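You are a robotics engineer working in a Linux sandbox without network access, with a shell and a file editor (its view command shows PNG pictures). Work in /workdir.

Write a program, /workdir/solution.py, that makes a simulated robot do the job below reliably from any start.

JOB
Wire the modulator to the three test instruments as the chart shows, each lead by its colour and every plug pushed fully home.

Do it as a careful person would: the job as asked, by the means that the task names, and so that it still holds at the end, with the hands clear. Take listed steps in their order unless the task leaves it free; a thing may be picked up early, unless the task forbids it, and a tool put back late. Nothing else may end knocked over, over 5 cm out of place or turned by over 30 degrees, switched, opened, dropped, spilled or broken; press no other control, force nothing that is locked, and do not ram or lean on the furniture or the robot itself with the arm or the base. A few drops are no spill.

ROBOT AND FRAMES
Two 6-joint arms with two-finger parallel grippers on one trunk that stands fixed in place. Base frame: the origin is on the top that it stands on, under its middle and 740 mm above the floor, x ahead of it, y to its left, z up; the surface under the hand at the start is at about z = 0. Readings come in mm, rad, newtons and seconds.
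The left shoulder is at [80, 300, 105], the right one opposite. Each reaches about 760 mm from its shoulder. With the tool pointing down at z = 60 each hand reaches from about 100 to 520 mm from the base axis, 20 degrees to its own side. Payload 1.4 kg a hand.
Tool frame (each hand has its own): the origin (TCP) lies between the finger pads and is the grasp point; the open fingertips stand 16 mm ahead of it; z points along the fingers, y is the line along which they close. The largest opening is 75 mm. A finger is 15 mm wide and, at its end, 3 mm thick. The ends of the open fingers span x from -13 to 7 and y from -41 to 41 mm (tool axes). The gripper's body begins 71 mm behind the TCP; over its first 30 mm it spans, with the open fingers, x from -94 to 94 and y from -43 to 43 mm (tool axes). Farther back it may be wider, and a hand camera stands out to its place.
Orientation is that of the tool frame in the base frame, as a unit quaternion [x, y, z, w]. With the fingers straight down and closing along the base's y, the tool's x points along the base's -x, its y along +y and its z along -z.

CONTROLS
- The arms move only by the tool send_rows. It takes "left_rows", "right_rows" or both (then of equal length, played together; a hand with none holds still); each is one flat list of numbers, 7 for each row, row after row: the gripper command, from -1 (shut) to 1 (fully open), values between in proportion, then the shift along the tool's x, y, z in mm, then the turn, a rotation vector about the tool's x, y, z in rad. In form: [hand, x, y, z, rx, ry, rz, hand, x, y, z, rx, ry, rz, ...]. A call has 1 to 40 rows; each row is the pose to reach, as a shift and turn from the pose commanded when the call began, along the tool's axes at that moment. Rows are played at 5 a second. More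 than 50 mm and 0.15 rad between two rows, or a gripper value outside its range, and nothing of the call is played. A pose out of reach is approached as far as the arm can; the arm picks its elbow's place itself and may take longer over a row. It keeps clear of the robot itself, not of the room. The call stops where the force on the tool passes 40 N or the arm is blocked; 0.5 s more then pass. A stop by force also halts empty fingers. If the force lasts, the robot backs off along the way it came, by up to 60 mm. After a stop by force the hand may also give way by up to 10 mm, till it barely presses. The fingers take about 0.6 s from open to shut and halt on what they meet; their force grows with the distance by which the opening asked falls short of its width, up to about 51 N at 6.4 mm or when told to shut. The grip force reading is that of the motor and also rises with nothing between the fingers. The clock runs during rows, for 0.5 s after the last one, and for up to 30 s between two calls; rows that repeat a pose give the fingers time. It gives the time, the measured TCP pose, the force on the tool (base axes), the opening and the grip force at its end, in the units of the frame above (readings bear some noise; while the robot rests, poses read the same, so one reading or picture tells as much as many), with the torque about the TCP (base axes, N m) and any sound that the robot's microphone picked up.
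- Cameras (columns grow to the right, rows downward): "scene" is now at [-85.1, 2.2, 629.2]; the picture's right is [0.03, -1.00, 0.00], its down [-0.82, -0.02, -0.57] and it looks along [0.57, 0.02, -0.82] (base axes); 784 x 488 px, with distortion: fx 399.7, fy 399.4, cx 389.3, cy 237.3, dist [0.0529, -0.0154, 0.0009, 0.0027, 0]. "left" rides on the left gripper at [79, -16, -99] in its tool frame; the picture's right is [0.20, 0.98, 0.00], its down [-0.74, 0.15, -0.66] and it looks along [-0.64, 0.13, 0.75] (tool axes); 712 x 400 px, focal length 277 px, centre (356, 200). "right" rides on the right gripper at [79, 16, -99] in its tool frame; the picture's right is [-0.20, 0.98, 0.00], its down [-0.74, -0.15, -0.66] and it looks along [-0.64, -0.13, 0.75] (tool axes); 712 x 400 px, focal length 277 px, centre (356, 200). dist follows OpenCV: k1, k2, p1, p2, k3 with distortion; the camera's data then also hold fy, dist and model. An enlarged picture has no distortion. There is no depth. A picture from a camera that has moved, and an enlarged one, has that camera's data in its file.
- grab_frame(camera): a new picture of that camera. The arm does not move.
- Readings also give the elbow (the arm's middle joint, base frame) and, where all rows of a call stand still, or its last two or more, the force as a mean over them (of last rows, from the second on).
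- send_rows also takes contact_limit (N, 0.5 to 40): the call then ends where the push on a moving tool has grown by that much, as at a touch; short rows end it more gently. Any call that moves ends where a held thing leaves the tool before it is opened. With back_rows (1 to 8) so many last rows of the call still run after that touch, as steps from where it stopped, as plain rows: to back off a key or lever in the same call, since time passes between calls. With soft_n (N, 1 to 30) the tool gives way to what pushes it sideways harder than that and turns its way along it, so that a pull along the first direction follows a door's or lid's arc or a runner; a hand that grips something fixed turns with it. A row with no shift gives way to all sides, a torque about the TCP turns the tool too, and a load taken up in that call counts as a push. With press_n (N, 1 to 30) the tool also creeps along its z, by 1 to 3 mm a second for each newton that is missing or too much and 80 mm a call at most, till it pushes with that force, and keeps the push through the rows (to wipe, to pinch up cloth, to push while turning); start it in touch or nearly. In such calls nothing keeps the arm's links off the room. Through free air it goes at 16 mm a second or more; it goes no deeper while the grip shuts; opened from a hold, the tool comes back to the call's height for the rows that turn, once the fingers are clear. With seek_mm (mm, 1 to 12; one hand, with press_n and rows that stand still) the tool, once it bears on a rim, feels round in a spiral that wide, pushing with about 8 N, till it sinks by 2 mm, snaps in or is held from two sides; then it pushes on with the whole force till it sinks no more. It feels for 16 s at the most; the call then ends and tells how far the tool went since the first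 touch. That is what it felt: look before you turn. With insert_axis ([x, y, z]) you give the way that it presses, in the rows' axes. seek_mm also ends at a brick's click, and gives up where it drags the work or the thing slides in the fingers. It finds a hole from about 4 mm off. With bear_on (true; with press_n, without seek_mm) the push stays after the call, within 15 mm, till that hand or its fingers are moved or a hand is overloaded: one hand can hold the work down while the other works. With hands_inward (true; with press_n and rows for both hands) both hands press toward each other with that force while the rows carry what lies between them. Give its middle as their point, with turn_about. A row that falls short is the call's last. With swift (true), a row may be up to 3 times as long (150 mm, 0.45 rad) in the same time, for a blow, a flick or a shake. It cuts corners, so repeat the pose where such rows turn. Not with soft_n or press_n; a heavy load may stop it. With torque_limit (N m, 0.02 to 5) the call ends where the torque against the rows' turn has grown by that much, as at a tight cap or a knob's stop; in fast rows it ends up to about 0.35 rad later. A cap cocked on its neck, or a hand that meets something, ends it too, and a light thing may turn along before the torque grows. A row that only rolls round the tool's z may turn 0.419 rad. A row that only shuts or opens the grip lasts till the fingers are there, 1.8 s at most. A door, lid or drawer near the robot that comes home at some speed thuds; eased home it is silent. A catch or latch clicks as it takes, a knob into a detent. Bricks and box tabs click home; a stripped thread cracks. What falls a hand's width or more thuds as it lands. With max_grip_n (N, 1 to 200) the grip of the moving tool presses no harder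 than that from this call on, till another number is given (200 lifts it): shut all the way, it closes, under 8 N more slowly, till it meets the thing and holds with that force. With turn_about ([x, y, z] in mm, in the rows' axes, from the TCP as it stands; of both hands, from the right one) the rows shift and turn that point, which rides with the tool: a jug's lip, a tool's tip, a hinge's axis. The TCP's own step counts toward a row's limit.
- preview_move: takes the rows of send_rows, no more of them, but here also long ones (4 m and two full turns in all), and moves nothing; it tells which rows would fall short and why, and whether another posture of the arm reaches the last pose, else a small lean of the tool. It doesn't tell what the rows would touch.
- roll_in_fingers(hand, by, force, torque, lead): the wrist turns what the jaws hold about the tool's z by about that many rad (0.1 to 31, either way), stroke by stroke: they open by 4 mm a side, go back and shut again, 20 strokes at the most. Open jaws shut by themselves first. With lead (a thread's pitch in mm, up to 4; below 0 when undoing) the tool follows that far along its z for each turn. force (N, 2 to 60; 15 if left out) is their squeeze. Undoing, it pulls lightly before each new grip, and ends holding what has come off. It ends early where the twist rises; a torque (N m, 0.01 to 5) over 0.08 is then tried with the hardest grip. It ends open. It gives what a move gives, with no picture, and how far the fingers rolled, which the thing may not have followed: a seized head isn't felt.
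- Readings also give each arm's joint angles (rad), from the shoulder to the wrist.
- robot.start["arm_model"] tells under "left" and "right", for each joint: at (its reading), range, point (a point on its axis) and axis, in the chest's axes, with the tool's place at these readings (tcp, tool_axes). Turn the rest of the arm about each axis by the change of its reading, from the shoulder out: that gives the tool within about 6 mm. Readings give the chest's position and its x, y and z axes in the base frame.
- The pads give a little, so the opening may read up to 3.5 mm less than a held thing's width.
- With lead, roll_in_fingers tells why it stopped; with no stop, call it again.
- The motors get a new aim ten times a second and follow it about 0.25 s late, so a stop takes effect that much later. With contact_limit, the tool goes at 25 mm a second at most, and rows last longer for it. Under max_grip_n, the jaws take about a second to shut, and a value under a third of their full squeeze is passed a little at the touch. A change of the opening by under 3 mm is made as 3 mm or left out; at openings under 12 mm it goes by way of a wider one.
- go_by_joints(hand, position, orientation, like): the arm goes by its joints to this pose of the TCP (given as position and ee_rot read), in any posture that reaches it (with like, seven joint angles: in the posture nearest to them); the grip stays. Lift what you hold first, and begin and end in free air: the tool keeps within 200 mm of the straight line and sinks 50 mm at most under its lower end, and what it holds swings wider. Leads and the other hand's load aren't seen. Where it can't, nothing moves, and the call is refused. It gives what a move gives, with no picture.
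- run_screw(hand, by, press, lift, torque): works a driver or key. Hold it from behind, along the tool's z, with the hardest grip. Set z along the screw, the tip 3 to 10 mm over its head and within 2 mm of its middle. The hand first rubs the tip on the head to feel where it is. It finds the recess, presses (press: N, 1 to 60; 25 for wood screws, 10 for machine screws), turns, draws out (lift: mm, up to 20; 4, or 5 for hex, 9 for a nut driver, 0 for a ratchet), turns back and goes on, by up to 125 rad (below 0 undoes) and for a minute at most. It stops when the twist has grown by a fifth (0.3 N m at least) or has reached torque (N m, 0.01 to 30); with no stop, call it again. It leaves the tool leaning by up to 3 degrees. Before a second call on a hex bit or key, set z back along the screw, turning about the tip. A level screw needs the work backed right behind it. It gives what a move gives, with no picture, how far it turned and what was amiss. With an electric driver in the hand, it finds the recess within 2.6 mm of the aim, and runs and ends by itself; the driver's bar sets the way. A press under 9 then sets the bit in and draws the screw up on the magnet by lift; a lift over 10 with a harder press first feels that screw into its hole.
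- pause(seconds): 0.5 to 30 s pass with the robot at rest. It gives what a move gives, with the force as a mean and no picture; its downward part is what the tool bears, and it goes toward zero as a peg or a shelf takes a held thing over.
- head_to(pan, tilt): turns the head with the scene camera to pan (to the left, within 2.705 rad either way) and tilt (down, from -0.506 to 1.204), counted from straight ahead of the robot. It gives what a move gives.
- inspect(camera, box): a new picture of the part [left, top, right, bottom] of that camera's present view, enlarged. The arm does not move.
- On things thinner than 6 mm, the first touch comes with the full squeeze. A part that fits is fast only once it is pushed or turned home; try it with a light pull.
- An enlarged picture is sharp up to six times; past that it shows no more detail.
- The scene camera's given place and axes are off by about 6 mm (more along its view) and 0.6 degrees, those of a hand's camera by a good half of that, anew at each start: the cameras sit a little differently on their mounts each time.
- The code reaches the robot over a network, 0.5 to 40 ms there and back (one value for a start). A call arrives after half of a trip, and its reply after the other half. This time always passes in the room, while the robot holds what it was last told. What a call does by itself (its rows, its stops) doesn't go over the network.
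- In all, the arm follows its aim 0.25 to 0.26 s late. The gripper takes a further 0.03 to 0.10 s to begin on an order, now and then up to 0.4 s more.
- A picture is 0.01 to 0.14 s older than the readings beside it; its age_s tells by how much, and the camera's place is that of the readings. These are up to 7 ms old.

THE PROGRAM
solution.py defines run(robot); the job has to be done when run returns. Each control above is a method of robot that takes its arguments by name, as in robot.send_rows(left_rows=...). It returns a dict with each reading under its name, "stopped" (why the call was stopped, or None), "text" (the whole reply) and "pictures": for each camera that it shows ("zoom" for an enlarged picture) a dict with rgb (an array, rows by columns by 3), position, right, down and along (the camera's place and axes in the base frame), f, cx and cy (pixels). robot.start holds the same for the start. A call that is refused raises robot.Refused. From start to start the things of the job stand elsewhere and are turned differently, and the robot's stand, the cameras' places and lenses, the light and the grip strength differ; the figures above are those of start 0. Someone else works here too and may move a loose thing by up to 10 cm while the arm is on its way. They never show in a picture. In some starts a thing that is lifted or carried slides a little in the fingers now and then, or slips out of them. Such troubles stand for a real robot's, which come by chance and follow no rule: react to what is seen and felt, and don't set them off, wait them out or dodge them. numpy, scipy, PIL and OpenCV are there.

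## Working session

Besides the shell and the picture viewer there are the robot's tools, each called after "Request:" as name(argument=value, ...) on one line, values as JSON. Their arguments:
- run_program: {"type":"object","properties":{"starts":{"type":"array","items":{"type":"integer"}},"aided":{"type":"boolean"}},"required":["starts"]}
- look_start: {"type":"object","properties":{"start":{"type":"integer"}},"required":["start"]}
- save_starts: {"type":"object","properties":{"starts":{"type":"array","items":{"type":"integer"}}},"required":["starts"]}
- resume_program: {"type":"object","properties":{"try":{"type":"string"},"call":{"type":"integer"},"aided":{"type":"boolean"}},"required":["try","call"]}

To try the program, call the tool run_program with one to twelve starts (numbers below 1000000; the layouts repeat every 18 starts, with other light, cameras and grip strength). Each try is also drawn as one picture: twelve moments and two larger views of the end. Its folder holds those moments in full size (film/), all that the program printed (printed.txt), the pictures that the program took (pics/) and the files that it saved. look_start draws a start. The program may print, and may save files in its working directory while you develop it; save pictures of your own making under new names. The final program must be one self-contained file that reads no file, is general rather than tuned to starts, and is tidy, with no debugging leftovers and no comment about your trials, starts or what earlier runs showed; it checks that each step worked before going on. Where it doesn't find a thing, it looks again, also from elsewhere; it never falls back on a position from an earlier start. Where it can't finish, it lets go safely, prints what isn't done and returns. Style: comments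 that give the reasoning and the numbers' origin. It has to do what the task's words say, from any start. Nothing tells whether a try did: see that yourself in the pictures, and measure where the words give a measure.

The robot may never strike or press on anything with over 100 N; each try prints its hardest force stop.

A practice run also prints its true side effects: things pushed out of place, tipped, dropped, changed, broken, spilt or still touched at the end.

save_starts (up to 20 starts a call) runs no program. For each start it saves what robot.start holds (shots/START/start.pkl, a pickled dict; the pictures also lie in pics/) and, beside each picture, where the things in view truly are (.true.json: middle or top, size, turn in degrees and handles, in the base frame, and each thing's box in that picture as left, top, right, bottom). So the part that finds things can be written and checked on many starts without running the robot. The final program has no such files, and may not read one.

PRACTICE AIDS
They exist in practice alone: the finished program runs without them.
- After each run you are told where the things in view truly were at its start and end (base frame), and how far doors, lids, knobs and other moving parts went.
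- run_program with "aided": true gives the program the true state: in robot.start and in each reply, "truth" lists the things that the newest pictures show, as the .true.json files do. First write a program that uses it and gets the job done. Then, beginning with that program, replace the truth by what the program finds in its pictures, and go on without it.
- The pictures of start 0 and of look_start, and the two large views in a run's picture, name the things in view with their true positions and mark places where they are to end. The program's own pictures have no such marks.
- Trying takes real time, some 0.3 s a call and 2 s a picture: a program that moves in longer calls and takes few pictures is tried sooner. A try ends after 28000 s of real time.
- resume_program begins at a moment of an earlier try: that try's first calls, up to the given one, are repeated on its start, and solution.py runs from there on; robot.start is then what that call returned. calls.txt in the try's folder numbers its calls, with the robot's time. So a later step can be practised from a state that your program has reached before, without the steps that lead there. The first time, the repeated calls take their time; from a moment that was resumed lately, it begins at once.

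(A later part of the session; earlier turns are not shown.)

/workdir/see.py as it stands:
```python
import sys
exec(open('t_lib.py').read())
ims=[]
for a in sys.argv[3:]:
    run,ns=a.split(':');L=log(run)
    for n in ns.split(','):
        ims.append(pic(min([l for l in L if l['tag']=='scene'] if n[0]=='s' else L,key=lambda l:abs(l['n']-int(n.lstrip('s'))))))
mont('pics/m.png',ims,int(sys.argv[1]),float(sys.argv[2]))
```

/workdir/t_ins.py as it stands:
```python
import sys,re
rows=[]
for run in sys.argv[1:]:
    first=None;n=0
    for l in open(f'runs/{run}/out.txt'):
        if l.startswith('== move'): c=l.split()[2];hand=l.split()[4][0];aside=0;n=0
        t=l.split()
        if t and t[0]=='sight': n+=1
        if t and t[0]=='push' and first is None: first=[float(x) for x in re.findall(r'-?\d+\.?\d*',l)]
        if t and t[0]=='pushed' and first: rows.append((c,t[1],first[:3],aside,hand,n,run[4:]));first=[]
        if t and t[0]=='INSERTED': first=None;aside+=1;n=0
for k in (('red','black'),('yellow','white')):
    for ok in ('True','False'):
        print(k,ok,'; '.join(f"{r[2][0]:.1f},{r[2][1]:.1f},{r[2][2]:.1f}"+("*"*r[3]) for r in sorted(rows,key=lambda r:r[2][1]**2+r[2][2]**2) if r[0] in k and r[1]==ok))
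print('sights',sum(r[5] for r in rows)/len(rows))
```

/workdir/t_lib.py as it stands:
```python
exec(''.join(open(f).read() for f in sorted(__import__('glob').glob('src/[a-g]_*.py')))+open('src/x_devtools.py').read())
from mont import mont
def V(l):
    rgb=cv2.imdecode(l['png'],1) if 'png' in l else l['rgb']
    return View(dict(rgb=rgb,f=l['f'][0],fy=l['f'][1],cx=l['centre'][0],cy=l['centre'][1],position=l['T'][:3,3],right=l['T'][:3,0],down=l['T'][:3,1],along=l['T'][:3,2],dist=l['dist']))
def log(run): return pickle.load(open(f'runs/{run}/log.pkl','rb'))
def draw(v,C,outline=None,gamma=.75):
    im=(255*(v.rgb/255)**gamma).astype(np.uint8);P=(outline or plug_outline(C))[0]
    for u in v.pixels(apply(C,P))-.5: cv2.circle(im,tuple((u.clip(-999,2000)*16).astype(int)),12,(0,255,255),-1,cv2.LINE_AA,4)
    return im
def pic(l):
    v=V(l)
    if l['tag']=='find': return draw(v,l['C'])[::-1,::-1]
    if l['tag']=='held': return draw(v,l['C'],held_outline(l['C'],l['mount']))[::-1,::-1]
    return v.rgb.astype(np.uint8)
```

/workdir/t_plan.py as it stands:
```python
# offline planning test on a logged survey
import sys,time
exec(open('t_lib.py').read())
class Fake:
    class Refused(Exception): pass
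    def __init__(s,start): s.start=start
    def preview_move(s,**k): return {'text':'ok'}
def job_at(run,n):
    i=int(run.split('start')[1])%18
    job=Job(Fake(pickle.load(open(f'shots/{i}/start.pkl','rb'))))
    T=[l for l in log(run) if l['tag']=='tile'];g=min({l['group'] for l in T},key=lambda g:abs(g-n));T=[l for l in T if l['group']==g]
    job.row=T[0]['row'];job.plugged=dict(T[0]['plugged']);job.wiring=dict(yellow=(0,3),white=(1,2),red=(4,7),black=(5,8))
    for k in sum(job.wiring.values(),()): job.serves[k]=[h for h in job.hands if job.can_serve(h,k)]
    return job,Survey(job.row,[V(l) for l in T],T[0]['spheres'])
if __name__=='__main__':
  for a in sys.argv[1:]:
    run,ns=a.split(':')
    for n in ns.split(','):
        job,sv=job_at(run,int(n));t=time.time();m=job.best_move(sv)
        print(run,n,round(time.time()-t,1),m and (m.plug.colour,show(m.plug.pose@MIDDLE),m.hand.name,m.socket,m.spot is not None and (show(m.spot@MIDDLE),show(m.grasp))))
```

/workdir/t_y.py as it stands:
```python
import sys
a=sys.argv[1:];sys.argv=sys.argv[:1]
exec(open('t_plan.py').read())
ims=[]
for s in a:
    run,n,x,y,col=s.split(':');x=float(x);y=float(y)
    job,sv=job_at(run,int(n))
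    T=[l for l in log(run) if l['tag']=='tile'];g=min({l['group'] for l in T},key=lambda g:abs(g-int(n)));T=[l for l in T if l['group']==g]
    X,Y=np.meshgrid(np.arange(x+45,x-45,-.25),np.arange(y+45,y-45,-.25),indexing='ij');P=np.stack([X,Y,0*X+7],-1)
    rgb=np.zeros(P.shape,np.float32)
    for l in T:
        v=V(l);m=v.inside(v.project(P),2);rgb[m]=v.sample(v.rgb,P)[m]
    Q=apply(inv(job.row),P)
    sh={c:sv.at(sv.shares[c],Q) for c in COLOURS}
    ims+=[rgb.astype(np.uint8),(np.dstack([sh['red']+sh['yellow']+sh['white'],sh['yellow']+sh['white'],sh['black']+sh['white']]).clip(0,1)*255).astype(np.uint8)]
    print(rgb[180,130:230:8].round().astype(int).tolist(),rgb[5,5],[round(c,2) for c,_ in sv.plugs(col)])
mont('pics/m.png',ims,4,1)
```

Request:
run_program(starts=[5,6,8,10,11])

```text
start 5: the program ran to its end; ended at 449 s after 465 calls; force stops 0; side effects: none; picture: runs/023_start5/film.png
truly, at the start (base frame, mm): yellow lead middle [286.0, 85.0, 4.0]; yellow plug middle [258.0, 319.0, 7.0], turned -2.0 degrees; yellow plug middle [368.0, -131.0, 7.0], turned -139.0 degrees; white lead middle [159.0, 15.0, 3.0]; white plug middle [190.0, 248.0, 7.0], turned -23.0 degrees; white plug middle [167.0, -220.0, 7.0], turned -163.0 degrees; red lead middle [310.0, 0.0, 3.0]; red plug middle [298.0, 232.0, 7.0], turned -10.0 degrees; red plug middle [357.0, -224.0, 7.0], turned -147.0 degrees; black lead middle [220.0, -17.0, 3.0]; black plug middle [238.0, 215.0, 7.0], turned -20.0 degrees; black plug middle [238.0, -248.0, 7.0], turned -160.0 degrees; reject tray middle [345.0, 415.0, 14.0], turned -90.0 degrees; red thumb nut middle [278.0, 542.0, 110.0], turned -90.0 degrees; spacer sleeve middle [278.0, 542.0, 85.0], turned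 -90.0 degrees; charger middle [310.0, 600.0, 56.0], turned -90.0 degrees
truly, at the end (base frame, mm): yellow lead middle [271.0, 132.0, 18.0]; yellow plug middle [388.0, 232.0, 40.0], turned -90.0 degrees; yellow plug middle [388.0, 53.0, 40.0], turned -90.0 degrees; white lead middle [265.0, 118.0, 20.0]; white plug middle [388.0, 176.0, 40.0], turned -90.0 degrees; white plug middle [388.0, 95.0, 40.0], turned -90.0 degrees; red lead middle [267.0, -76.0, 18.0]; red plug middle [386.0, 11.0, 40.0], turned -90.0 degrees; red plug middle [386.0, -153.0, 40.0], turned -90.0 degrees; black lead middle [270.0, -133.0, 20.0]; black plug middle [386.0, -31.0, 40.0], turned -90.0 degrees; black plug middle [386.0, -234.0, 40.0], turned -90.0 degrees; new capacitor middle [230.0, 450.0, 29.0], turned -90.0 degrees; red thumb nut middle [278.0, 542.0, 110.0], turned -90.0 degrees; spacer sleeve middle [278.0, 542.0, 85.0], turned -90.0 degrees; capacitor holder middle [230.0, 450.0, 6.0], turned -90.0 degrees
8 1

start 6: the program ran to its end; ended at 317 s after 300 calls; force stops 0; side effects: none; picture: runs/023_start6/film.png
truly, at the start (base frame, mm): yellow lead middle [308.0, 100.0, 3.0]; yellow plug middle [316.0, 334.0, 7.0], turned -19.0 degrees; yellow plug middle [336.0, -135.0, 7.0], turned -164.0 degrees; white lead middle [147.0, 107.0, 3.0]; white plug middle [213.0, 333.0, 7.0], turned -31.0 degrees; white plug middle [119.0, -126.0, 7.0], turned -172.0 degrees; red lead middle [287.0, -2.0, 3.0]; red plug middle [281.0, 225.0, 7.0], turned -26.0 degrees; red plug middle [356.0, -225.0, 7.0], turned -152.0 degrees; black lead middle [225.0, -50.0, 3.0]; black plug middle [207.0, 182.0, 7.0], turned -11.0 degrees; black plug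 middle [279.0, -276.0, 7.0], turned -151.0 degrees; reject tray middle [345.0, 465.0, 14.0], turned -90.0 degrees; new capacitor middle [230.0, 500.0, 29.0], turned -90.0 degrees; capacitor holder middle [230.0, 500.0, 6.0], turned -90.0 degrees; red thumb nut middle [278.0, 592.0, 110.0], turned -90.0 degrees
truly, at the end (base frame, mm): yellow lead middle [269.0, 184.0, 18.0]; yellow plug middle [388.0, 282.0, 40.0], turned -90.0 degrees; yellow plug middle [388.0, 103.0, 40.0], turned -90.0 degrees; white lead middle [276.0, 137.0, 25.0]; white plug middle [387.0, 226.0, 40.0], turned -89.0 degrees; white plug middle [387.0, 145.0, 40.0], turned -89.0 degrees; red lead middle [254.0, 27.0, 11.0]; red plug middle [270.0, 241.0, 7.0], turned -26.0 degrees; red plug middle [386.0, -103.0, 40.0], turned -91.0 degrees; black lead middle [239.0, -40.0, 11.0]; black plug middle [201.0, 178.0, 11.0], turned -19.0 degrees; black plug middle [386.0, -184.0, 40.0], turned -90.0 degrees; new capacitor middle [230.0, 500.0, 29.0], turned -90.0 degrees; reject tray middle [345.0, 465.0, 14.0], turned -90.0 degrees; red thumb nut middle [278.0, 592.0, 110.0], turned -90.0 degrees; capacitor holder middle [230.0, 500.0, 6.0], turned -90.0 degrees
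6 1

start 8: the program ran to its end; ended at 378 s after 382 calls; force stops 0; side effects: none; picture: runs/023_start8/film.png
truly, at the start (base frame, mm): yellow lead middle [247.0, -13.0, 4.0]; yellow plug middle [271.0, 210.0, 7.0], turned -37.0 degrees; yellow plug middle [272.0, -248.0, 7.0], turned -170.0 degrees; white lead middle [153.0, -8.0, 3.0]; white plug middle [182.0, 225.0, 7.0], turned -22.0 degrees; white plug middle [162.0, -243.0, 7.0], turned -163.0 degrees; red lead middle [282.0, 51.0, 4.0]; red plug middle [253.0, 280.0, 7.0], turned -12.0 degrees; red plug middle [344.0, -173.0, 7.0], turned -150.0 degrees; black lead middle [257.0, -16.0, 3.0]; black plug middle [324.0, 207.0, 7.0], turned -31.0 degrees; black plug middle [222.0, -246.0, 7.0], turned -173.0 degrees; reject tray middle [345.0, 415.0, 14.0], turned -90.0 degrees; red thumb nut middle [278.0, 542.0, 110.0], turned -90.0 degrees; spacer sleeve middle [278.0, 542.0, 85.0], turned -90.0 degrees; slotted guard middle [278.0, 600.0, 95.0], turned -90.0 degrees
truly, at the end (base frame, mm): yellow lead middle [276.0, 117.0, 16.0]; yellow plug middle [388.0, 232.0, 40.0], turned -90.0 degrees; yellow plug middle [388.0, 53.0, 40.0], turned -90.0 degrees; white lead middle [309.0, 61.0, 23.0]; white plug middle [388.0, 176.0, 40.0], turned -89.0 degrees; white plug middle [388.0, 95.0, 40.0], turned -90.0 degrees; red lead middle [267.0, -72.0, 19.0]; red plug middle [386.0, 11.0, 40.0], turned -90.0 degrees; red plug middle [386.0, -153.0, 40.0], turned -90.0 degrees; black lead middle [310.0, -76.0, 19.0]; black plug middle [386.0, -31.0, 40.0], turned -90.0 degrees; black plug middle [386.0, -234.0, 40.0], turned -90.0 degrees; red thumb nut middle [278.0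, 542.0, 110.0], turned -90.0 degrees; new capacitor middle [230.0, 450.0, 29.0], turned -90.0 degrees; spacer sleeve middle [278.0, 542.0, 85.0], turned -90.0 degrees; capacitor holder middle [230.0, 450.0, 6.0], turned -90.0 degrees
8 0

start 10: the program ran to its end; ended at 442 s after 495 calls; force stops 0; side effects: none; picture: runs/023_start10/film.png
truly, at the start (base frame, mm): yellow lead middle [213.0, 94.0, 3.0]; yellow plug middle [269.0, 322.0, 7.0], turned -29.0 degrees; yellow plug middle [194.0, -140.0, 7.0], turned -169.0 degrees; white lead middle [118.0, 14.0, 3.0]; white plug middle [132.0, 249.0, 7.0], turned -19.0 degrees; white plug middle [142.0, -219.0, 7.0], turned -159.0 degrees; red lead middle [230.0, -46.0, 3.0]; red plug middle [257.0, 186.0, 7.0], turned -22.0 degrees; red plug middle [239.0, -278.0, 7.0], turned -162.0 degrees; black lead middle [166.0, 9.0, 3.0]; black plug middle [176.0, 241.0, 7.0], turned -18.0 degrees; black plug middle [193.0, -222.0, 7.0], turned -158.0 degrees; reject tray middle [295.0, 465.0, 14.0], turned -90.0 degrees; wiring chart middle [558.0, 39.0, 133.0], turned -90.0 degrees; new capacitor middle [180.0, 500.0, 29.0], turned -90.0 degrees; capacitor holder middle [180.0, 500.0, 6.0], turned -90.0 degrees
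truly, at the end (base frame, mm): yellow lead middle [224.0, 169.0, 15.0]; yellow plug middle [337.0, 282.0, 40.0], turned -90.0 degrees; yellow plug middle [337.0, 103.0, 40.0], turned -89.0 degrees; white lead middle [213.0, 190.0, 19.0]; white plug middle [338.0, 226.0, 40.0], turned -90.0 degrees; white plug middle [338.0, 145.0, 40.0], turned -90.0 degrees; red lead middle [232.0, -23.0, 18.0]; red plug middle [336.0, 61.0, 40.0], turned -90.0 degrees; red plug middle [336.0, -103.0, 40.0], turned -90.0 degrees; black lead middle [221.0, -80.0, 18.0]; black plug middle [336.0, 19.0, 40.0], turned -90.0 degrees; black plug middle [336.0, -184.0, 40.0], turned -90.0 degrees; reject tray middle [295.0, 465.0, 14.0], turned -90.0 degrees; new capacitor middle [180.0, 500.0, 29.0], turned -90.0 degrees; red thumb nut middle [228.0, 592.0, 110.0], turned -90.0 degrees; spacer sleeve middle [228.0, 592.0, 85.0], turned -90.0 degrees
8 0

start 11: the program ran to its end; ended at 586 s after 658 calls; force stops 0; side effects: none; picture: runs/023_start11/film.png
truly, at the start (base frame, mm): yellow lead middle [275.0, 87.0, 3.0]; yellow plug middle [346.0, 311.0, 7.0], turned -33.0 degrees; yellow plug middle [241.0, -146.0, 7.0], turned -173.0 degrees; white lead middle [136.0, 30.0, 3.0]; white plug middle [137.0, 265.0, 7.0], turned -15.0 degrees; white plug middle [174.0, -202.0, 7.0], turned -156.0 degrees; red lead middle [347.0, -79.0, 3.0]; red plug middle [366.0, 153.0, 7.0], turned -20.0 degrees; red plug middle [364.0, -311.0, 7.0], turned -160.0 degrees; black lead middle [205.0, 18.0, 3.0]; black plug middle [225.0, 250.0, 7.0], turned -20.0 degrees; black plug middle [222.0, -214.0, 7.0], turned -161.0 degrees; reject tray middle [345.0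, 415.0, 14.0], turned -90.0 degrees; red thumb nut middle [278.0, 542.0, 110.0], turned -90.0 degrees; spacer sleeve middle [278.0, 542.0, 85.0], turned -90.0 degrees; slotted guard middle [278.0, 600.0, 95.0], turned -90.0 degrees
truly, at the end (base frame, mm): yellow lead middle [270.0, 128.0, 17.0]; yellow plug middle [388.0, 232.0, 40.0], turned -90.0 degrees; yellow plug middle [388.0, 53.0, 40.0], turned -90.0 degrees; white lead middle [272.0, 146.0, 42.0]; white plug middle [388.0, 176.0, 40.0], turned 90.0 degrees; white plug middle [388.0, 95.0, 40.0], turned -90.0 degrees; red lead middle [306.0, -16.0, 44.0]; red plug middle [386.0, 11.0, 40.0], turned -90.0 degrees; red plug middle [386.0, -153.0, 40.0], turned -90.0 degrees; black lead middle [182.0, -76.0, 3.0]; black plug middle [211.0, 146.0, 11.0], turned -5.0 degrees; black plug middle [234.0, -253.0, 7.0], turned -108.0 degrees; red thumb nut middle [278.0, 542.0, 110.0], turned -90.0 degrees; new capacitor middle [230.0, 450.0, 29.0], turned -90.0 degrees; spacer sleeve middle [278.0, 542.0, 85.0], turned -90.0 degrees; capacitor holder middle [230.0, 450.0, 6.0], turned -90.0 degrees
6 1
```

```bash
cd /workdir; grep -h EMPTY runs/023*/out.txt; ./brief.sh 023_start5 023_start6 023_start11; tail -5 runs/023_start6/out.txt runs/023_start11/out.txt | cut -c1-200; cat runs/023*/crash.txt
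```

```text
EMPTY 0.0
EMPTY 0.0
EMPTY 0.0
EMPTY 0.0
EMPTY 0.0
##### 023_start5
EMPTY 0.0
loose(8) y[259 328]/89/0.93 y[370 -121]/-49/0.89 w[171 -210]/-75/0.88 w[191 256]/68/0.81 r[360 -214]/-54/0.92 r[299 241]/83/0.92 b[239 224]/68/0.95 b[239 -238]/-67/0.87 #
== yellow 0.89 right [369.8 -120.6] -48.5° -> 3 # 47 t 36.0
loose(7) y[264 347]/86/0.93 # 81
== yellow 0.93 left [264 347.4] 86.1° -> 0 # 82 t 73.6
== white 0.88 left [171.1 -210.1] -75° -> 2 # 120 t 112.6
loose(5) w[187 262]/30/0.85 # 172
== red 0.92 right [359.7 -214.3] -53.6° -> 7 # 175 t 164.4
== white 0.86 left [187.2 262] 30° -> [151.8 155.8] -18° grasp [-18 0 13.2] [180 14.3 180] # 224 t 203.6
loose(4) w[155 183]/2/0.83 # 237
== white 0.83 left [154.6 182.8] 1.7° -> [151.9 105.8] -18° grasp [-18 0 13.2] [180 14.3 180] # 255 t 226.0
loose(4) w[152 139]/8/0.85 # 268
== white 0.85 left [152 138.8] 7.5° -> 1 # 269 t 247.2
== red 0.56 left [300.1 243.9] 79.8° -> [191.8 205.9] 90° grasp [-10 -0 13.2] [180 14.3 -0] # 331 t 288.2
find [-2.2 -1 -0.1] [0.4 -3.4 0.5] 0.45 # 335
loose(3) r[196 213]/98/0.97 # 345
== red 0.97 right [195.8 213.1] 97.5° -> 4 # 346 t 311.5
The red plug: stopped in row 6 (right hand): the held thing left the tool; the commanded pose is now the measured one
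loose(3) r[207 223]/86/0.92 # 359
== red 0.92 right [207.5 223.1] 85.7° -> 4 # 360 t 332.6
== black 0.99 right [234.8 224.5] 73.7° -> 5 # 396 t 373.1
loose(1) b[252 -287]/-31/0.91 # 430
== black 0.91 right [252.1 -287.4] -30.8° -> 8 # 431 t 414.2
##### 023_start6
EMPTY 0.0
loose(8) y[327 -120]/-75/0.98 y[310 341]/72/0.89 w[209 341]/60/0.93 w[116 -114]/-83/0.85 r[274 232]/66/0.90 r[347 -210]/-60/0.84 b[202 189]/77/0.92 b[271 -259]/-57/0.85 #
== yellow 0.89 left [309.7 341.1] 72.3° -> 0 # 47 t 36.9
picked [1.8 9.8 -1] -0.9° 13.0 [-1.2 -2.1 8.8]
loose(7) y[325 -107]/-66/0.98 # 84
== yellow 0.98 left [324.6 -106.8] -66.2° -> 3 # 85 t 76.2
loose(6) r[264 234]/67/0.80 # 122
== white 0.93 left [208.5 340.5] 59.7° -> 1 # 124 t 117.3
loose(5) w[117 -112]/-98/0.82 # 161
== white 0.82 left [116.7 -112] -97.7° -> 2 # 162 t 157.0
== red 0.83 right [347.2 -210.3] -59.1° -> 7 # 198 t 197.8
loose(3) r[262 238]/-127/0.38 # 238
== black 0.83 right [270.2 -258.5] -57.6° -> 8 # 240 t 240.0
loose(2) r[261 238]/-116/0.29 # 280
== black 0.78 right [197.7 188.5] 82.2° -> 5 # 281 t 279.9
picked [8.7 8.5 5.1] 2.2° 13.6 [0 0.9 3.9]
The black plug: the arm does not get to its place
Stopping out of reach
Not done: no red plug in socket [5], counted from the left.
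Not done: no black plug in socket [6], counted from the left.
##### 023_start11
EMPTY 0.0
loose(8) y[349 305]/59/1.00 y[249 -137]/-83/0.99 w[184 -193]/-66/0.81 w[147 259]/74/0.78 r[371 151]/67/0.89 r[371 -302]/-67/0.83 b[130 305]/-135/0.95 b[231 244]/68/0.95 #
== yellow 1.0 left [349.4 305.3] 59.4° -> 0 # 47 t 36.4
==CORD red 1.0 right [356.4 -268.7] -66.4° -> [274.4 -201.1] -41.5° grasp [-21.7 0 10.3] [180 28.6 180] # 98 t 79.7
touched [350.6 -263.8 20.8] [-179.1 29.1 113.8] F [-9.6 2.9 13.8] # 103
The red cord: the fingers did not close on it alone
loose(7) r[382 -297]/-58/0.82 # 108
==CORD red 1.0 right [351.6 -238.9] -76.7° -> [254.1 -166.2] -43.5° grasp [-21.7 0 10.3] [180 28.6 180] # 111 t 95.7
touched [349.5 -232.7 13.9] [179.9 29.1 103.2] F [-1.4 3.1 17.2] # 119
picked [0 -0 0] 0° 1.3 [-1.7 1.5 16]
loose(7) y[248 -137]/-75/1.00 r[314 -210]/-30/0.94 r[373 156]/50/0.89 # 126
== red 0.89 left [372.5 156.3] 50.1° -> 4 # 128 t 122.4
loose(6) r[315 -214]/-22/0.95 # 160
== red 0.95 right [314.6 -213.8] -21.7° -> 7 # 161 t 158.8
== yellow 0.89 left [248.6 -138] -74.6° -> 3 # 195 t 194.0
measured NONE
measured NONE
measured NONE
pushed False [4.6 15.5 -2.8] [3.7 0 0.6] F [-12 -4.3 1.4] # 235 heard: pop
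comes away True [-14.9 13.9 -6.9] [4.6 2.2 -0.9] F [3.6 -2.7 0.1] # 237
INSERTED False [-21.8 37.9 -2.3] [9.5 0.5 1.8] F [0.4 1.6 -1.7] # 238
measured [-2.9 -0 -4.8] [0 3.1 0] True
loose(5) r[299 -113]/0/0.87 # 276
== red 0.87 right [299.3 -112.6] 0.4° -> 7 # 277 t 270.2
picked [-4.8 1.8 0.9] 1.2° 14.6 [-0.5 -1.7 -1.1]
measured NONE
measured NONE
measured NONE
==CORD white 1.0 right [130.5 195.8] 85° -> [252.6 43.8] 120.6° grasp [-21.7 0 10.3] [180 28.6 180] # 345 t 311.1
touched [129.7 188 21.1] [-180 28.7 -94.9] F [-1.9 -2.3 15.6] # 351
picked [0 -0 0] 0° 1.3 [-1.6 -6.9 11.8]
loose(4) w[182 -210]/-29/0.82 w[235 108]/107/0.69 # 358
== white 0.82 right [181.8 -210.2] -28.6° -> 2 # 360 t 345.2
SIGHT FAILED [-4 0.9 -0.1] [-0.2 -0.1 0.3] F [-2.5 -4.5 -0.8] # 377
SIGHT FAILED [-3.9 0.9 -0.1] [-0.2 -0.1 0.3] F [-2.3 -3.7 -1.3] # 379
pushed False [20.6 -3.6 2.4] [-0.9 -0.1 -0] F [-34.1 -6.1 1.8] # 400
comes away True [-15.8 -2.5 -10.7] [-1 5.2 2] F [0.2 -0.3 1.1] # 404
INSERTED False [-20.6 0.8 0] [0.3 0.7 0.2] F [1.5 3.1 0] # 405
pushed False [20.2 -3.4 1.6] [-0.8 -0.1 0.2] F [-34.6 -6.4 0.1] # 432
comes away True [2.4 1.8 -2.3] [0.1 0.8 0.6] F [4 2 2.1] # 436
INSERTED False [-19.6 -1.3 -3.1] [-0.5 0.3 0.5] F [0.9 1.7 -2] # 437
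loose(3) w[229 106]/125/0.88 # 466
cpu 3.7 # 486
== white 0.88 left [229.1 106.2] 125.4° -> [331.6 174.3] 36.4° grasp [-14 0 12] [180 0 -0] # 486 t 450.9
picked [8.1 4.4 1.9] -2.8° 14.6 [-1.4 1.2 0.7]
loose(3) w[335 168]/45/0.98 # 499
== white 0.98 left [334.9 167.7] 45.4° -> 1 # 500 t 481.4
picked [0.9 5.6 1.4] -0.3° 14.3 [1.1 -2.8 0.1]
loose(2) b[229 -204]/-65/0.87 # 539
==CORD black 1.0 right [206.2 66.3] 82.8° -> [192.8 8.3] 79.9° grasp [-16.4 0 9.8] [180 8.6 180] # 556 t 522.5
touched [206 63.9 17.4] [180 8.5 -97.1] F [-0.3 1.5 10.6] # 562
picked 0° 0° 2.3 [0.9 2.2 9.9]
loose(2) b[236 -232]/-31/0.90 # 569
==CORD black 1.0 right [202.9 55.5] 89.1° -> [212.8 8.5] 90.6° grasp [-16.4 0 9.8] [180 8.6 180] # 586 t 548.2
touched [202.9 52.8 16.7] [-179.7 8.6 -90.8] F [-1.5 1 16] # 593
picked [0 -0 0] 0° 2.6 [0.5 2.6 15.7]
loose(2) b[150 328]/49/0.83 # 600
cpu 6.8 # 656
Not done: no black plug in socket [6, 9], counted from the left.tail: option used in invalid context -- 5
cat: 'runs/023*/crash.txt': No such file or directory
```

```bash
cd /workdir; sed -n '283,310p' runs/023_start6/replies.txt | cut -c1-520; python3 t_y.py 023_start6:238:262:238:red 023_start6:280:198:188:black 023_start11:47:130:305:black 023_start11:600:211:146:black
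```

```text
#283 inspect {'camera': 'right', 'box': [237, 26, 449, 145]} :: 3.36 times; it has an f, cx and cy of its own
#284 send_rows {'right_rows': (5, [-0.2, 14.44, 5.37, 34.73, -0.02, -0.0, -0.02])} :: t: 286.9 | right_position: [205.9, 175.7, 38.8] | right_ee_rot: [-0.647, 0.683, 0.222, 0.258] | right_contact_force: [-1.6, -3.4, 1.0] | right_moment: [0.0, 0.02, 0.03] | right_grip_width: 29.8 | right_grasp_force: 0.1 | right_joint angles: [1.244, 0.483, 0.0, 1.679, 0.298, 1.428, -0.222]
#285 inspect {'camera': 'right', 'box': [281, 115, 424, 195]} :: 4.98 times; it has an f, cx and cy of its own
#286 send_rows {'right_rows': (2, [-0.39, 6.57, 3.9, 5.87, -0.01, 0.0, -0.01])} :: t: 288.1 | right_position: [203.0, 177.2, 31.7] | right_ee_rot: [-0.65, 0.678, 0.225, 0.259] | right_contact_force: [0.4, -2.6, 1.9] | right_moment: [-0.02, 0.0, 0.0] | right_grip_width: 22.9 | right_grasp_force: 0.8 | right_joint angles: [1.25, 0.49, 0.0, 1.7, 0.264, 1.424, -0.225]
#287 send_rows {'right_rows': (2, [-0.39, 6.11, 0.87, 3.51, -0.0, 0.01, 0.0])} :: t: 289.1 | right_position: [203.1, 176.2, 26.7] | right_ee_rot: [-0.649, 0.677, 0.226, 0.263] | right_contact_force: [0.8, 0.7, 3.8] | right_moment: [-0.02, 0.04, -0.02] | right_grip_width: 22.9 | right_grasp_force: 0.6 | right_joint angles: [1.25, 0.49, 0.0, 1.726, 0.229, 1.426, -0.227]
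#288 send_rows {'right_rows': (4, [-1.0, 0.0, 0.0, 0.0, 0.0, 0.0, 0.0])} :: t: 290.6 | right_position: [204.4, 180.9, 29.8] | right_ee_rot: [-0.654, 0.669, 0.229, 0.269] | right_contact_force: [0.0, 0.9, 3.9] | right_mean force: [-0.44, -0.92, 3.18] | right_moment: [0.02, -0.04, 0.1] | right_grip_width: 13.6 | right_grasp_force: 51.1 | right_joint angles: [1.25, 0.494, 0.0, 1.716, 0.222, 1.419, -0.241]
#289 send_rows {'right_rows': (23, [-1.0, 93.46, -118.94, -118.57, 0.59, 0.47, 1.37])} :: t: 295.8 | right_position: [328.2, 62.6, 66.1] | right_ee_rot: [-0.019, 0.991, 0.083, 0.104] | right_contact_force: [0.0, 8.6, 0.0] | right_moment: [0.26, -0.09, 0.31] | right_grip_width: 13.4 | right_grasp_force: 52.4 | right_joint angles: [0.88, 0.578, 0.0, 1.307, 0.991, 1.62, 0.834]
#290 send_rows {'right_rows': (6, [-1.0, 18.49, -42.17, -4.28, 0.17, 0.07, -0.03])} :: t: 297.6 | right_position: [326.5, 54.8, 61.8] | right_ee_rot: [-0.008, 0.993, 0.071, 0.099] | right_contact_force: [4.5, 18.6, -0.1] | right_moment: [0.6, -0.17, 0.33] | right_grip_width: 13.4 | right_grasp_force: 51.9 | right_joint angles: [0.873, 0.572, 0.0, 1.33, 1.002, 1.628, 0.85]
#291 send_rows {'right_rows': (22, [-1.0, 126.81, 119.0, 16.74, -0.52, -0.31, -1.41])} :: t: 302.5 | right_position: [206.3, 132.0, 33.3] | right_ee_rot: [-0.673, 0.682, 0.153, 0.242] | right_contact_force: [12.5, 10.4, 1.6] | right_moment: [0.23, -0.06, 0.15] | right_grip_width: 13.9 | right_grasp_force: 51.7 | right_joint angles: [1.253, 0.405, 0.0, 1.772, 0.386, 1.522, -0.29]
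#292 send_rows {'right_rows': (8, [-1.0, -38.19, 5.94, 19.14, -0.07, -0.12, 0.06])} :: t: 304.7 | right_position: [197.1, 158.5, 28.1] | right_ee_rot: [-0.654, 0.688, 0.209, 0.234] | right_contact_force: [10.5, 3.7, 9.2] | right_moment: [0.18, -0.09, 0.2] | right_grip_width: 13.9 | right_grasp_force: 51.9 | right_joint angles: [1.251, 0.466, 0.0, 1.723, 0.33, 1.431, -0.222]
#293 send_rows {'right_rows': (3, [-1.0, -12.21, -3.28, 11.63, 0.0, -0.05, -0.01])} :: t: 305.8 | right_position: [198.2, 161.7, 25.5] | right_ee_rot: [-0.652, 0.69, 0.21, 0.234] | right_contact_force: [7.3, -10.5, 25.1] | right_moment: [-0.6, -0.33, 0.15] | right_grip_width: 13.8 | right_grasp_force: 52.3 | right_joint angles: [1.251, 0.478, 0.0, 1.716, 0.321, 1.431, -0.218]
#294 send_rows {'right_rows': (3, [-0.31, 0.0, 0.0, 0.0, 0.0, 0.0, 0.0])} :: t: 307.2 | right_position: [195.0, 162.5, 22.6] | right_ee_rot: [-0.648, 0.694, 0.214, 0.228] | right_contact_force: [8.7, -2.4, 15.2] | right_mean force: [7.48, -3.91, 15.39] | right_moment: [-0.06, -0.26, -0.06] | right_grip_width: 26.5 | right_grasp_force: 3.5 | right_joint angles: [1.253, 0.485, 0.0, 1.716, 0.319, 1.422, -0.202]
#295 send_rows {'right_rows': (21, [-0.31, 259.49, -96.47, -529.57, 1.04, 0.2, 1.4])} :: t: 311.1 | right_position: [356.6, -278.1, 267.6] | right_ee_rot: [-0.124, 0.972, -0.071, 0.188] | right_contact_force: [2.3, -0.5, 1.8] | right_moment: [0.0, -0.02, 0.02] | right_grip_width: 25.8 | right_grasp_force: 0.0 | right_joint angles: [0.176, 0.066, 0.0, 1.176, 1.525, 1.728, -0.106] | right hand out of reach, approached as far as the arm can: row 17 (row 17: joint 4 at its end (1 is at the shoulder); short by 38.0 mm a
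#296 pause {'seconds': 0.5} :: t: 312.1 | left_position: [261.3, 345.4, 257.0] | left_ee_rot: [-0.133, 0.944, 0.023, 0.3] | left_contact_force: [-0.9, -0.6, 0.2] | left_mean force: [0.62, 0.02, 0.31] | left_moment: [-0.02, -0.04, 0.02] | left_grip_width: 25.8 | left_grasp_force: 0.0 | left_joint angles: [-0.244, -0.49, 0.0, 1.709, 1.314, 1.555, 0.042] | right_position: [356.6, -278.1, 267.6] | right_ee_rot: [-0.124, 0.972, -0.071, 0.188] | right_contact_force: [2.0, 0.4, 1.9] | right_mean force: [2.52, 0.26, 2.5] |
#297 send_rows {'left_rows': (3, [-0.31, 0.0, 0.0, 0.0, 0.0, 0.0, 0.0])} :: t: 313.3 | left_position: [261.3, 345.3, 257.0] | left_ee_rot: [-0.133, 0.944, 0.023, 0.3] | left_contact_force: [-0.2, -0.5, 0.3] | left_mean force: [0.27, -0.06, -0.34] | left_moment: [-0.01, -0.02, 0.04] | left_grip_width: 25.8 | left_grasp_force: 0.0 | left_joint angles: [-0.244, -0.49, 0.0, 1.709, 1.314, 1.555, 0.042]
#298 send_rows {'left_rows': (2, [-0.31, 0.0, 0.0, 0.0, 0.0, 0.0, 0.0])} :: t: 314.3 | left_position: [261.2, 345.3, 257.0] | left_ee_rot: [-0.133, 0.944, 0.023, 0.3] | left_contact_force: [0.3, 0.2, -0.1] | left_mean force: [0.4, -0.09, -0.07] | left_moment: [0.04, -0.03, 0.0] | left_grip_width: 25.8 | left_grasp_force: 0.0 | left_joint angles: [-0.244, -0.49, 0.0, 1.709, 1.314, 1.555, 0.042]
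#299 send_rows {'right_rows': (3, [-0.31, 0.0, 0.0, 0.0, 0.0, 0.0, 0.0])} :: t: 315.4 | right_position: [356.5, -278.1, 267.6] | right_ee_rot: [-0.124, 0.972, -0.071, 0.188] | right_contact_force: [1.7, 1.2, 1.5] | right_mean force: [2.45, 0.14, 1.9] | right_moment: [0.0, -0.01, 0.03] | right_grip_width: 25.8 | right_grasp_force: 0.0 | right_joint angles: [0.176, 0.065, 0.0, 1.176, 1.525, 1.728, -0.106]
#300 send_rows {'right_rows': (7, [-0.31, 107.38, -58.91, -12.16, 0.05, -0.13, 0.46])} :: t: 317.4 | right_position: [265.5, -361.5, 253.1] | right_ee_rot: [0.107, 0.958, -0.045, 0.261] | right_contact_force: [0.1, 0.7, 2.2] | right_moment: [0.0, 0.08, -0.01] | right_grip_width: 25.8 | right_grasp_force: 0.1 | right_joint angles: [-0.279, -0.407, 0.0, 1.655, 1.354, 1.573, -0.058]
[[235, 197, 78], [193, 96, 77], [222, 110, 110], [228, 111, 112], [226, 102, 101], [213, 84, 84], [211, 75, 73], [155, 36, 33], [204, 66, 63], [211, 70, 68], [213, 68, 66], [211, 68, 63], [184, 59, 55]] [112.4 130.4 105.4] [np.float64(0.38)]
[[84, 86, 92], [83, 86, 92], [79, 82, 88], [81, 85, 91], [81, 83, 89], [85, 88, 94], [83, 86, 94], [82, 85, 91], [86, 89, 95], [84, 87, 93], [84, 87, 94], [77, 79, 85], [40, 42, 45]] [246.7 246.2 138.7] [np.float64(0.78)]
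[[70, 68, 65], [68, 68, 64], [64, 65, 61], [59, 62, 58], [58, 60, 56], [57, 59, 55], [54, 56, 52], [67, 65, 63], [54, 55, 51], [51, 54, 50], [35, 34, 33], [72, 72, 67], [66, 76, 66]] [162.5 194.  173. ] [np.float64(0.95), np.float64(0.95), np.float64(0.86), np.float64(0.82), np.float64(0.61), np.float64(0.43)]
[[95, 112, 100], [103, 115, 101], [166, 172, 159], [215, 216, 205], [232, 233, 223], [240, 240, 229], [240, 240, 228], [236, 235, 223], [219, 220, 208], [174, 178, 163], [83, 89, 78], [37, 44, 36], [42, 50, 41]] [254.5 254.5 255. ] [np.float64(0.98), np.float64(0.83), np.float64(0.81), np.float64(0.53), np.float64(0.34), np.float64(0.3)]
```

View /workdir/pics/m.png

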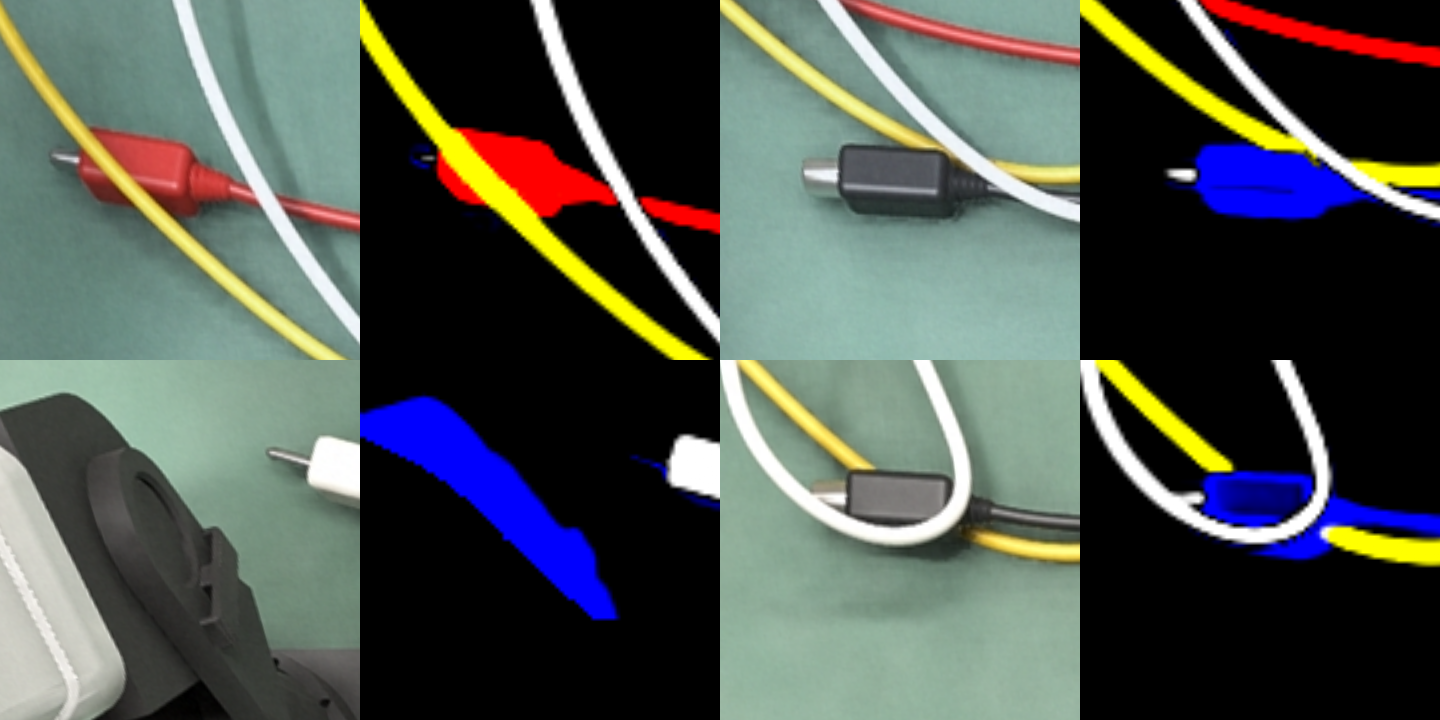

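```bash
cd /workdir; awk '/== move white 0.82/,/^loose/' runs/023_start11/out.txt | cut -c1-130 | head -90; python3 see.py 4 0.52 023_start11:204,206,208,240,286,288,369,407,439
```

```text
== move white 0.82 right [ 181.8 -210.2    7. ] [  0.    0.  -28.6] -> 2 # 360 t 345.2
   find [-6.3 -6.9 -1.8] [0.9 0.4 1.1] 0.94 # 362
   find [-1.1  0.4 -0.3] [-0.3 -0.3  0.1] 0.81 # 364
   picked [-7.4 -6.8 -2.1] [0.  0.  1.2] 12.7 [-1.3  1.7  2.1]
   held [ 2.9 -0.  -1.1] [ 0.5 -1.1 -0.1] 0.58 # 369
   measured [ 2.9 -0.  -1.1] [ 0.  -1.1  0. ] True
     sight [-19.3  -1.3  -0.6] [ 0.1  0.7 -0.1] F [-2.3 -4.  -0.2] # 371
     sight [-10.1   0.6   0.6] [ 0.2 -0.7 -0.2] F [-3.1 -4.3 -0.2] # 373
     sight [-5.  -1.7  1.5] [-0.2 -0.8  0.3] F [-1.  -1.1 -0.9] # 375
     SIGHT FAILED [-4.   0.9 -0.1] [-0.2 -0.1  0.3] F [-2.5 -4.5 -0.8] # 377
     SIGHT FAILED [-3.9  0.9 -0.1] [-0.2 -0.1  0.3] F [-2.3 -3.7 -1.3] # 379
     sight [-4.6 -1.7 -7. ] [-1.2  0.  -0.2] F [ 2.3  4.7 -0.4] # 381
     sight [-5.3  0.1 -1. ] [-0.3  0.1 -0.1] F [ 2.3  4.8 -0.6] # 383
     sight [-2.8 -0.5  0.2] [-0.   0.3 -0.3] F [2.  5.1 1.1] # 385
     sight [ 0.   0.5 -0. ] [ 0.2 -0.1  0. ] F [ 2.1  4.1 -0.5] # 387
     sight [2.2 0.1 1.7] [ 0.2  0.1 -0. ] F [-2.6 -4.9 -1.6] # 389
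     sight [4.2 0.2 0.3] [0.2 0.4 0.1] F [-4.5 -4.8 -0.7] # 391
     sight [4.8 0.2 0.3] [0.  0.4 0.3] F [-5.  -6.4  1.5] # 393
     push [4.8 0.2 0.3] [0.  0.4 0.3] F [-5.  -6.4  1.5] # 393
     push [ 7.5 -0.3  0.9] [-0.1 -0.2 -0. ] F [-4.5  0.8  2.8] # 394
     push [12.  -0.7  1.5] [ 0.2 -0.5 -0.5] F [-12.4  -4.2  -1.3] # 395
     push [14.1 -1.7  1.7] [-0.5 -0.3 -0.5] F [-16.5  -3.9  -1.5] # 396
     push [16.  -2.   2.2] [-0.3 -0.3  0. ] F [-14.7   6.1   3.9] # 397
     push [18.4 -2.5  2.2] [-0.2 -0.3  0.1] F [-24.4  -4.3   0.5] # 398
     push [19.3 -3.1  2.6] [-0.4 -0.1 -0.1] F [-24.7   5.    4.8] # 399
     pushed False [20.6 -3.6  2.4] [-0.9 -0.1 -0. ] F [-34.1  -6.1   1.8] # 400
     push [10.6  1.7  0.7] [0.1 0.9 0.4] F [-2.2 -4.2 -4.5] # 401
     push [8.3 2.8 1. ] [ 0.4 -0.1  0.1] F [ 6.2  7.3 -0.2] # 402
     push [5.  3.  0.1] [0.5 0.2 0.3] F [4.8 5.  2.2] # 403
     comes away True [-15.8  -2.5 -10.7] [-1.   5.2  2. ] F [ 0.2 -0.3  1.1] # 404
     INSERTED False [-20.6   0.8   0. ] [0.3 0.7 0.2] F [1.5 3.1 0. ] # 405
   held [12.2  0.1  5.5] [ 0.5  7.7 -0.1] 0.46 # 407
   measured [ 2.9 -0.  -0.9] [ 0.  -1.4  0. ] True
     sight [-17.5  -0.1  -1.7] [ 0.2  0.7 -0.1] F [-1.1 -2.9 -1.2] # 409
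     sight [-9.4  1.   0.2] [ 0.  -0.1 -0.1] F [-1.9 -4.2 -1.2] # 411
     sight [-6.7 -0.5  0.6] [-0.1 -0.6 -0.1] F [-1.8 -3.2 -1. ] # 413
     sight [-2.7 -2.1  0. ] [-0.3 -0.2 -0.3] F [-2.6 -4.8 -1.6] # 415
     sight [-1.6 -0.5  1.3] [-0.2 -0.3 -0. ] F [-1.6 -4.4  0. ] # 417
     sight [ 0.1  0.9 -0.3] [-0.3 -0.3  0.4] F [-2.6 -4.1 -0.8] # 419
     sight [ 2.7 -0.8 -1.1] [0.  0.5 0.2] F [-1.3 -3.2 -0.5] # 421
     sight [ 4.2  0.3 -0.6] [-0.1  0.4  0.2] F [-1.9 -2.3  1.5] # 423
     sight [ 4.7  0.3 -0.6] [-0.1  0.6  0.2] F [-4.2 -5.7  0.9] # 425
     push [ 4.7  0.3 -0.6] [-0.1  0.6  0.2] F [-4.2 -5.7  0.9] # 425
     push [ 7.2 -0.1  0.1] [ 0.1 -0.1 -0.2] F [-3.9  1.8  1.8] # 426
     push [11.6 -0.8  0.5] [ 0.4 -0.6 -0.7] F [-9.8 -3.  -1.3] # 427
     push [13.6 -1.6  1. ] [-0.  -0.5 -0.2] F [-12.3   2.2   0.6] # 428
     push [15.2 -2.1  0.9] [-0.4 -0.  -0.2] F [-20.1  -3.8  -0.8] # 429
     push [16.5 -2.7  1.2] [-0.4 -0.1 -0.1] F [-22.3  -4.1  -0.9] # 430
     push [19.  -2.6  1.7] [-0.6 -0.1  0.1] F [-23.3   4.    3.5] # 431
     pushed False [20.2 -3.4  1.6] [-0.8 -0.1  0.2] F [-34.6  -6.4   0.1] # 432
     push [10.7  0.9 -0.7] [-0.4  0.8  0.9] F [-2.1 -4.2 -1.2] # 433
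     push [ 8.3  2.5 -0.7] [0.4 0.1 0.4] F [3.6 4.8 2.6] # 434
     push [ 6.4  3.  -1.4] [0.5 0.3 0.2] F [ 5.5 -0.3 -0.9] # 435
     comes away True [ 2.4  1.8 -2.3] [0.1 0.8 0.6] F [4.  2.  2.1] # 436
     INSERTED False [-19.6  -1.3  -3.1] [-0.5  0.3  0.5] F [ 0.9  1.7 -2. ] # 437
   held [ 0.5 -0.1 -0.5] [ 0.4 -0.6 -0.2] 0.65 # 439
   measured [ 0.5 -0.1 -0.5] [ 0.  -0.6  0. ] True
     sight [-16.5  -0.7  -0.1] [-0.1  0.8 -0.1] F [-2.4 -4.4 -0.6] # 441
     sight [-9.6 -0.5 -1.8] [-0.3  0.5  0.2] F [2.1 3.1 0.7] # 443
     sight [-7.3  0.4 -0.6] [ 0.  -0.7  0. ] F [1.  1.8 0.9] # 445
     sight [-3.3  0.   2.4] [ 0.2 -0.5 -0.2] F [-0.2  1.6  0.9] # 447
     sight [-2.5  0.2  1.5] [ 0.  -0.5  0. ] F [-2.4 -4.3 -0.8] # 449
     sight [-0.3 -0.3 -0. ] [ 0.1 -0.2 -0.2] F [-2.8 -4.  -1.1] # 451
     sight [ 0.1 -0.2 -0.1] [-0.2  0.6  0.4] F [-4.6 -5.6  1. ] # 453
     sight [ 0.1 -0.2 -0.1] [-0.4  0.6  0.5] F [-5.   0.5  4.7] # 455
     push [ 0.1 -0.2 -0.1] [-0.4  0.6  0.5] F [-5.   0.5  4.7] # 455
     push [ 1.1 -0.3  0.7] [-0.1  0.   0.1] F [-5.8  3.9  5.6] # 456
     push [ 2.8 -1.   1. ] [-0.1 -0.1 -0.1] F [-14.   -2.6   2.5] # 457
     push [ 3.8 -1.7  1.1] [ 0.1 -0.2 -0.5] F [-15.2  -1.    5.2] # 458
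     push [12.8 -1.   3.4] [ 0.7 -1.6 -1. ] F [-13.3  -0.6   3.3] # 459
     pushed True [18.9 -2.   4. ] [-0.2 -0.9 -0.3] F [-20.1  -0.5   1.8] # 460 heard: snap
     INSERTED True [12.5  1.3  1.8] [-0.1 -0.2  0.3] F [-0.8 -1.1  1.5] # 461
     open [370.2  99.8  51.7] [-179.8   39.6 -179.2] F [-0.8 -1.1  1.5] # 461
loose w[229. 106.]/125/0.88 b[130. 305.]/-135/0.97 b[231. 243.]/68/0.93 # 466
```

View /workdir/pics/m.png

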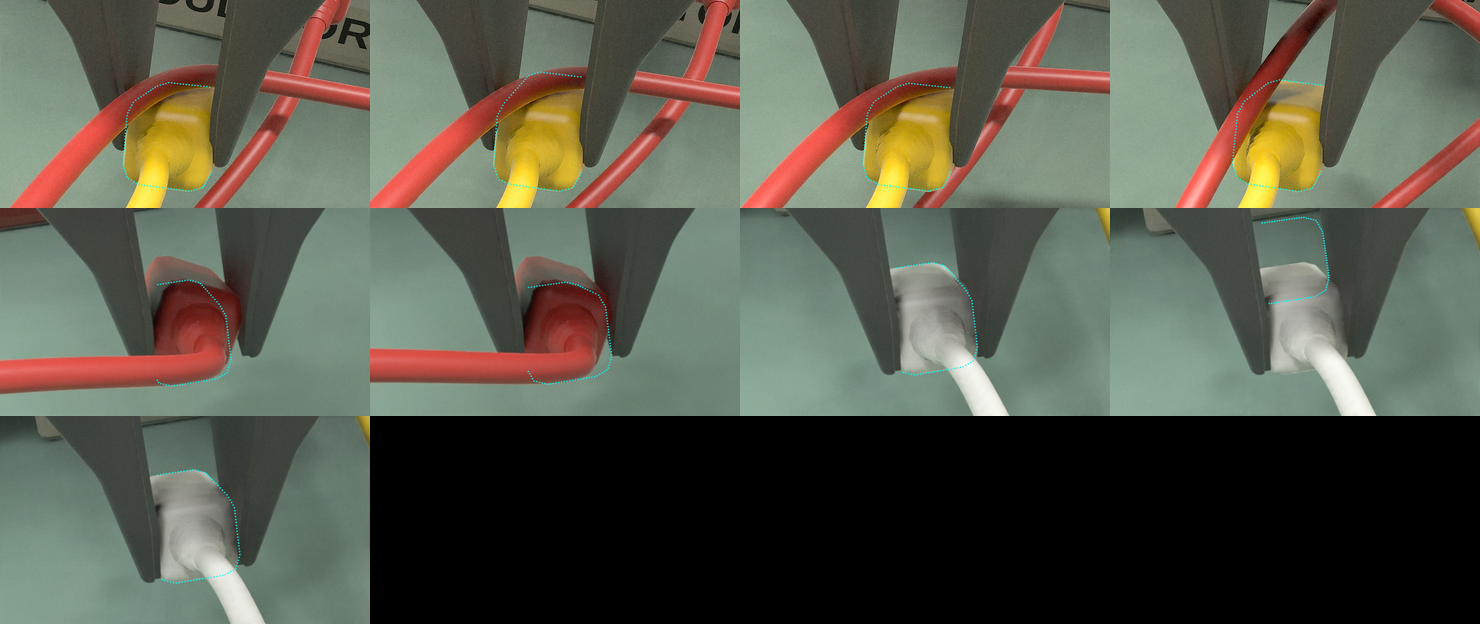

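```bash
cd /workdir; ls runs/023_start11/pics | wc -l; ls runs/023_start11/pics | sed -n '1,6p'; grep -n "^39[0-9]\|^40[0-5]\|^45[3-9]\|^46[01]" runs/023_start11/calls.txt | cut -c1-100 | head -30; python3 t_ins.py 023_start11 023_start5 2>&1 | tail -30
```

```text
348
000_left.json
000_left.png
000_right.json
000_right.png
000_scene.json
000_scene.png
390:390 377.1 s send_rows
391:391 377.1 s grab_frame
392:392 378.1 s send_rows
393:393 378.1 s grab_frame
394:394 379.4 s send_rows
395:395 380.5 s send_rows
396:396 381.6 s send_rows
397:397 382.8 s send_rows
398:398 383.9 s send_rows
399:399 385.1 s send_rows
400:400 386.2 s send_rows
401:401 388.9 s send_rows
402:402 390.1 s send_rows
403:403 391.2 s send_rows
404:404 392.4 s send_rows
405:405 393.9 s send_rows
453:453 435.2 s grab_frame
454:454 436.1 s send_rows
455:455 436.2 s grab_frame
456:456 437.4 s send_rows
457:457 438.5 s send_rows
458:458 439.6 s send_rows
459:459 440.8 s send_rows
460:460 441.9 s send_rows
461:461 444.1 s send_rows
('red', 'black') True 1.0,-0.0,-0.2; 0.3,-0.0,-0.3; 1.0,-0.1,-0.3; 1.1,-0.1,-0.3; 1.5,0.1,-0.5; 1.1,0.2,-0.5; 0.2,-0.0,-0.6
('red', 'black') False 
('yellow', 'white') True 5.1,0.1,-0.0; 3.6,-0.1,-0.1; 0.1,-0.2,-0.1**; 8.0,0.1,-0.3; 6.0,-0.0,-0.4; 4.5,0.4,0.0; 1.5,-0.1,-0.4; 3.6,-0.1,-1.0*
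('yellow', 'white') False 4.8,0.2,0.3; 4.7,0.3,-0.6*; 2.6,0.4,-2.5
sights 9.88888888888889
```

```bash
cd /workdir; ls runs/023_start11/pics/*right.png | tr '\n' ' ' | sed 's#runs/023_start11/pics/##g'; python3 - <<'E'
import re
n=0
for l in open('/workdir/runs/023_start11/replies.txt'):
    m=re.match(r'#(\d+) (grab_frame|inspect)',l)
    if m:
        n+=1
        if int(m[1]) in (377,393,425,455): print(m[1],n)
E
ls runs/023_start11/film | head -20
```

```text
000_right.png 025_right.png 029_right.png 032_right.png 198_right.png 200_right.png 202_right.png 204_right.png 206_right.png 208_right.png 210_right.png 212_right.png 326_right.png 328_right.png 330_right.png 333_right.png 335_right.png 337_right.png 339_right.png 341_right.png 343_right.png 409_right.png 411_right.png 413_right.png 415_right.png 417_right.png 419_right.png 421_right.png 423_right.png 426_right.png 428_right.png 430_right.png 432_right.png 449_right.png 451_right.png 453_right.png 455_right.png 457_right.png 459_right.png 461_right.png 463_right.png 465_right.png 482_right.png 484_right.png 486_right.png 488_right.png 490_right.png 492_right.png 494_right.png 496_right.png 377 119
393 127
425 137
455 146
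00_0s.png
01_20s.png
02_57s.png
03_78s.png
04_101s.png
05_132s.png
06_186s.png
07_237s.png
08_294s.png
09_374s.png
10_517s.png
11_586s.png
```

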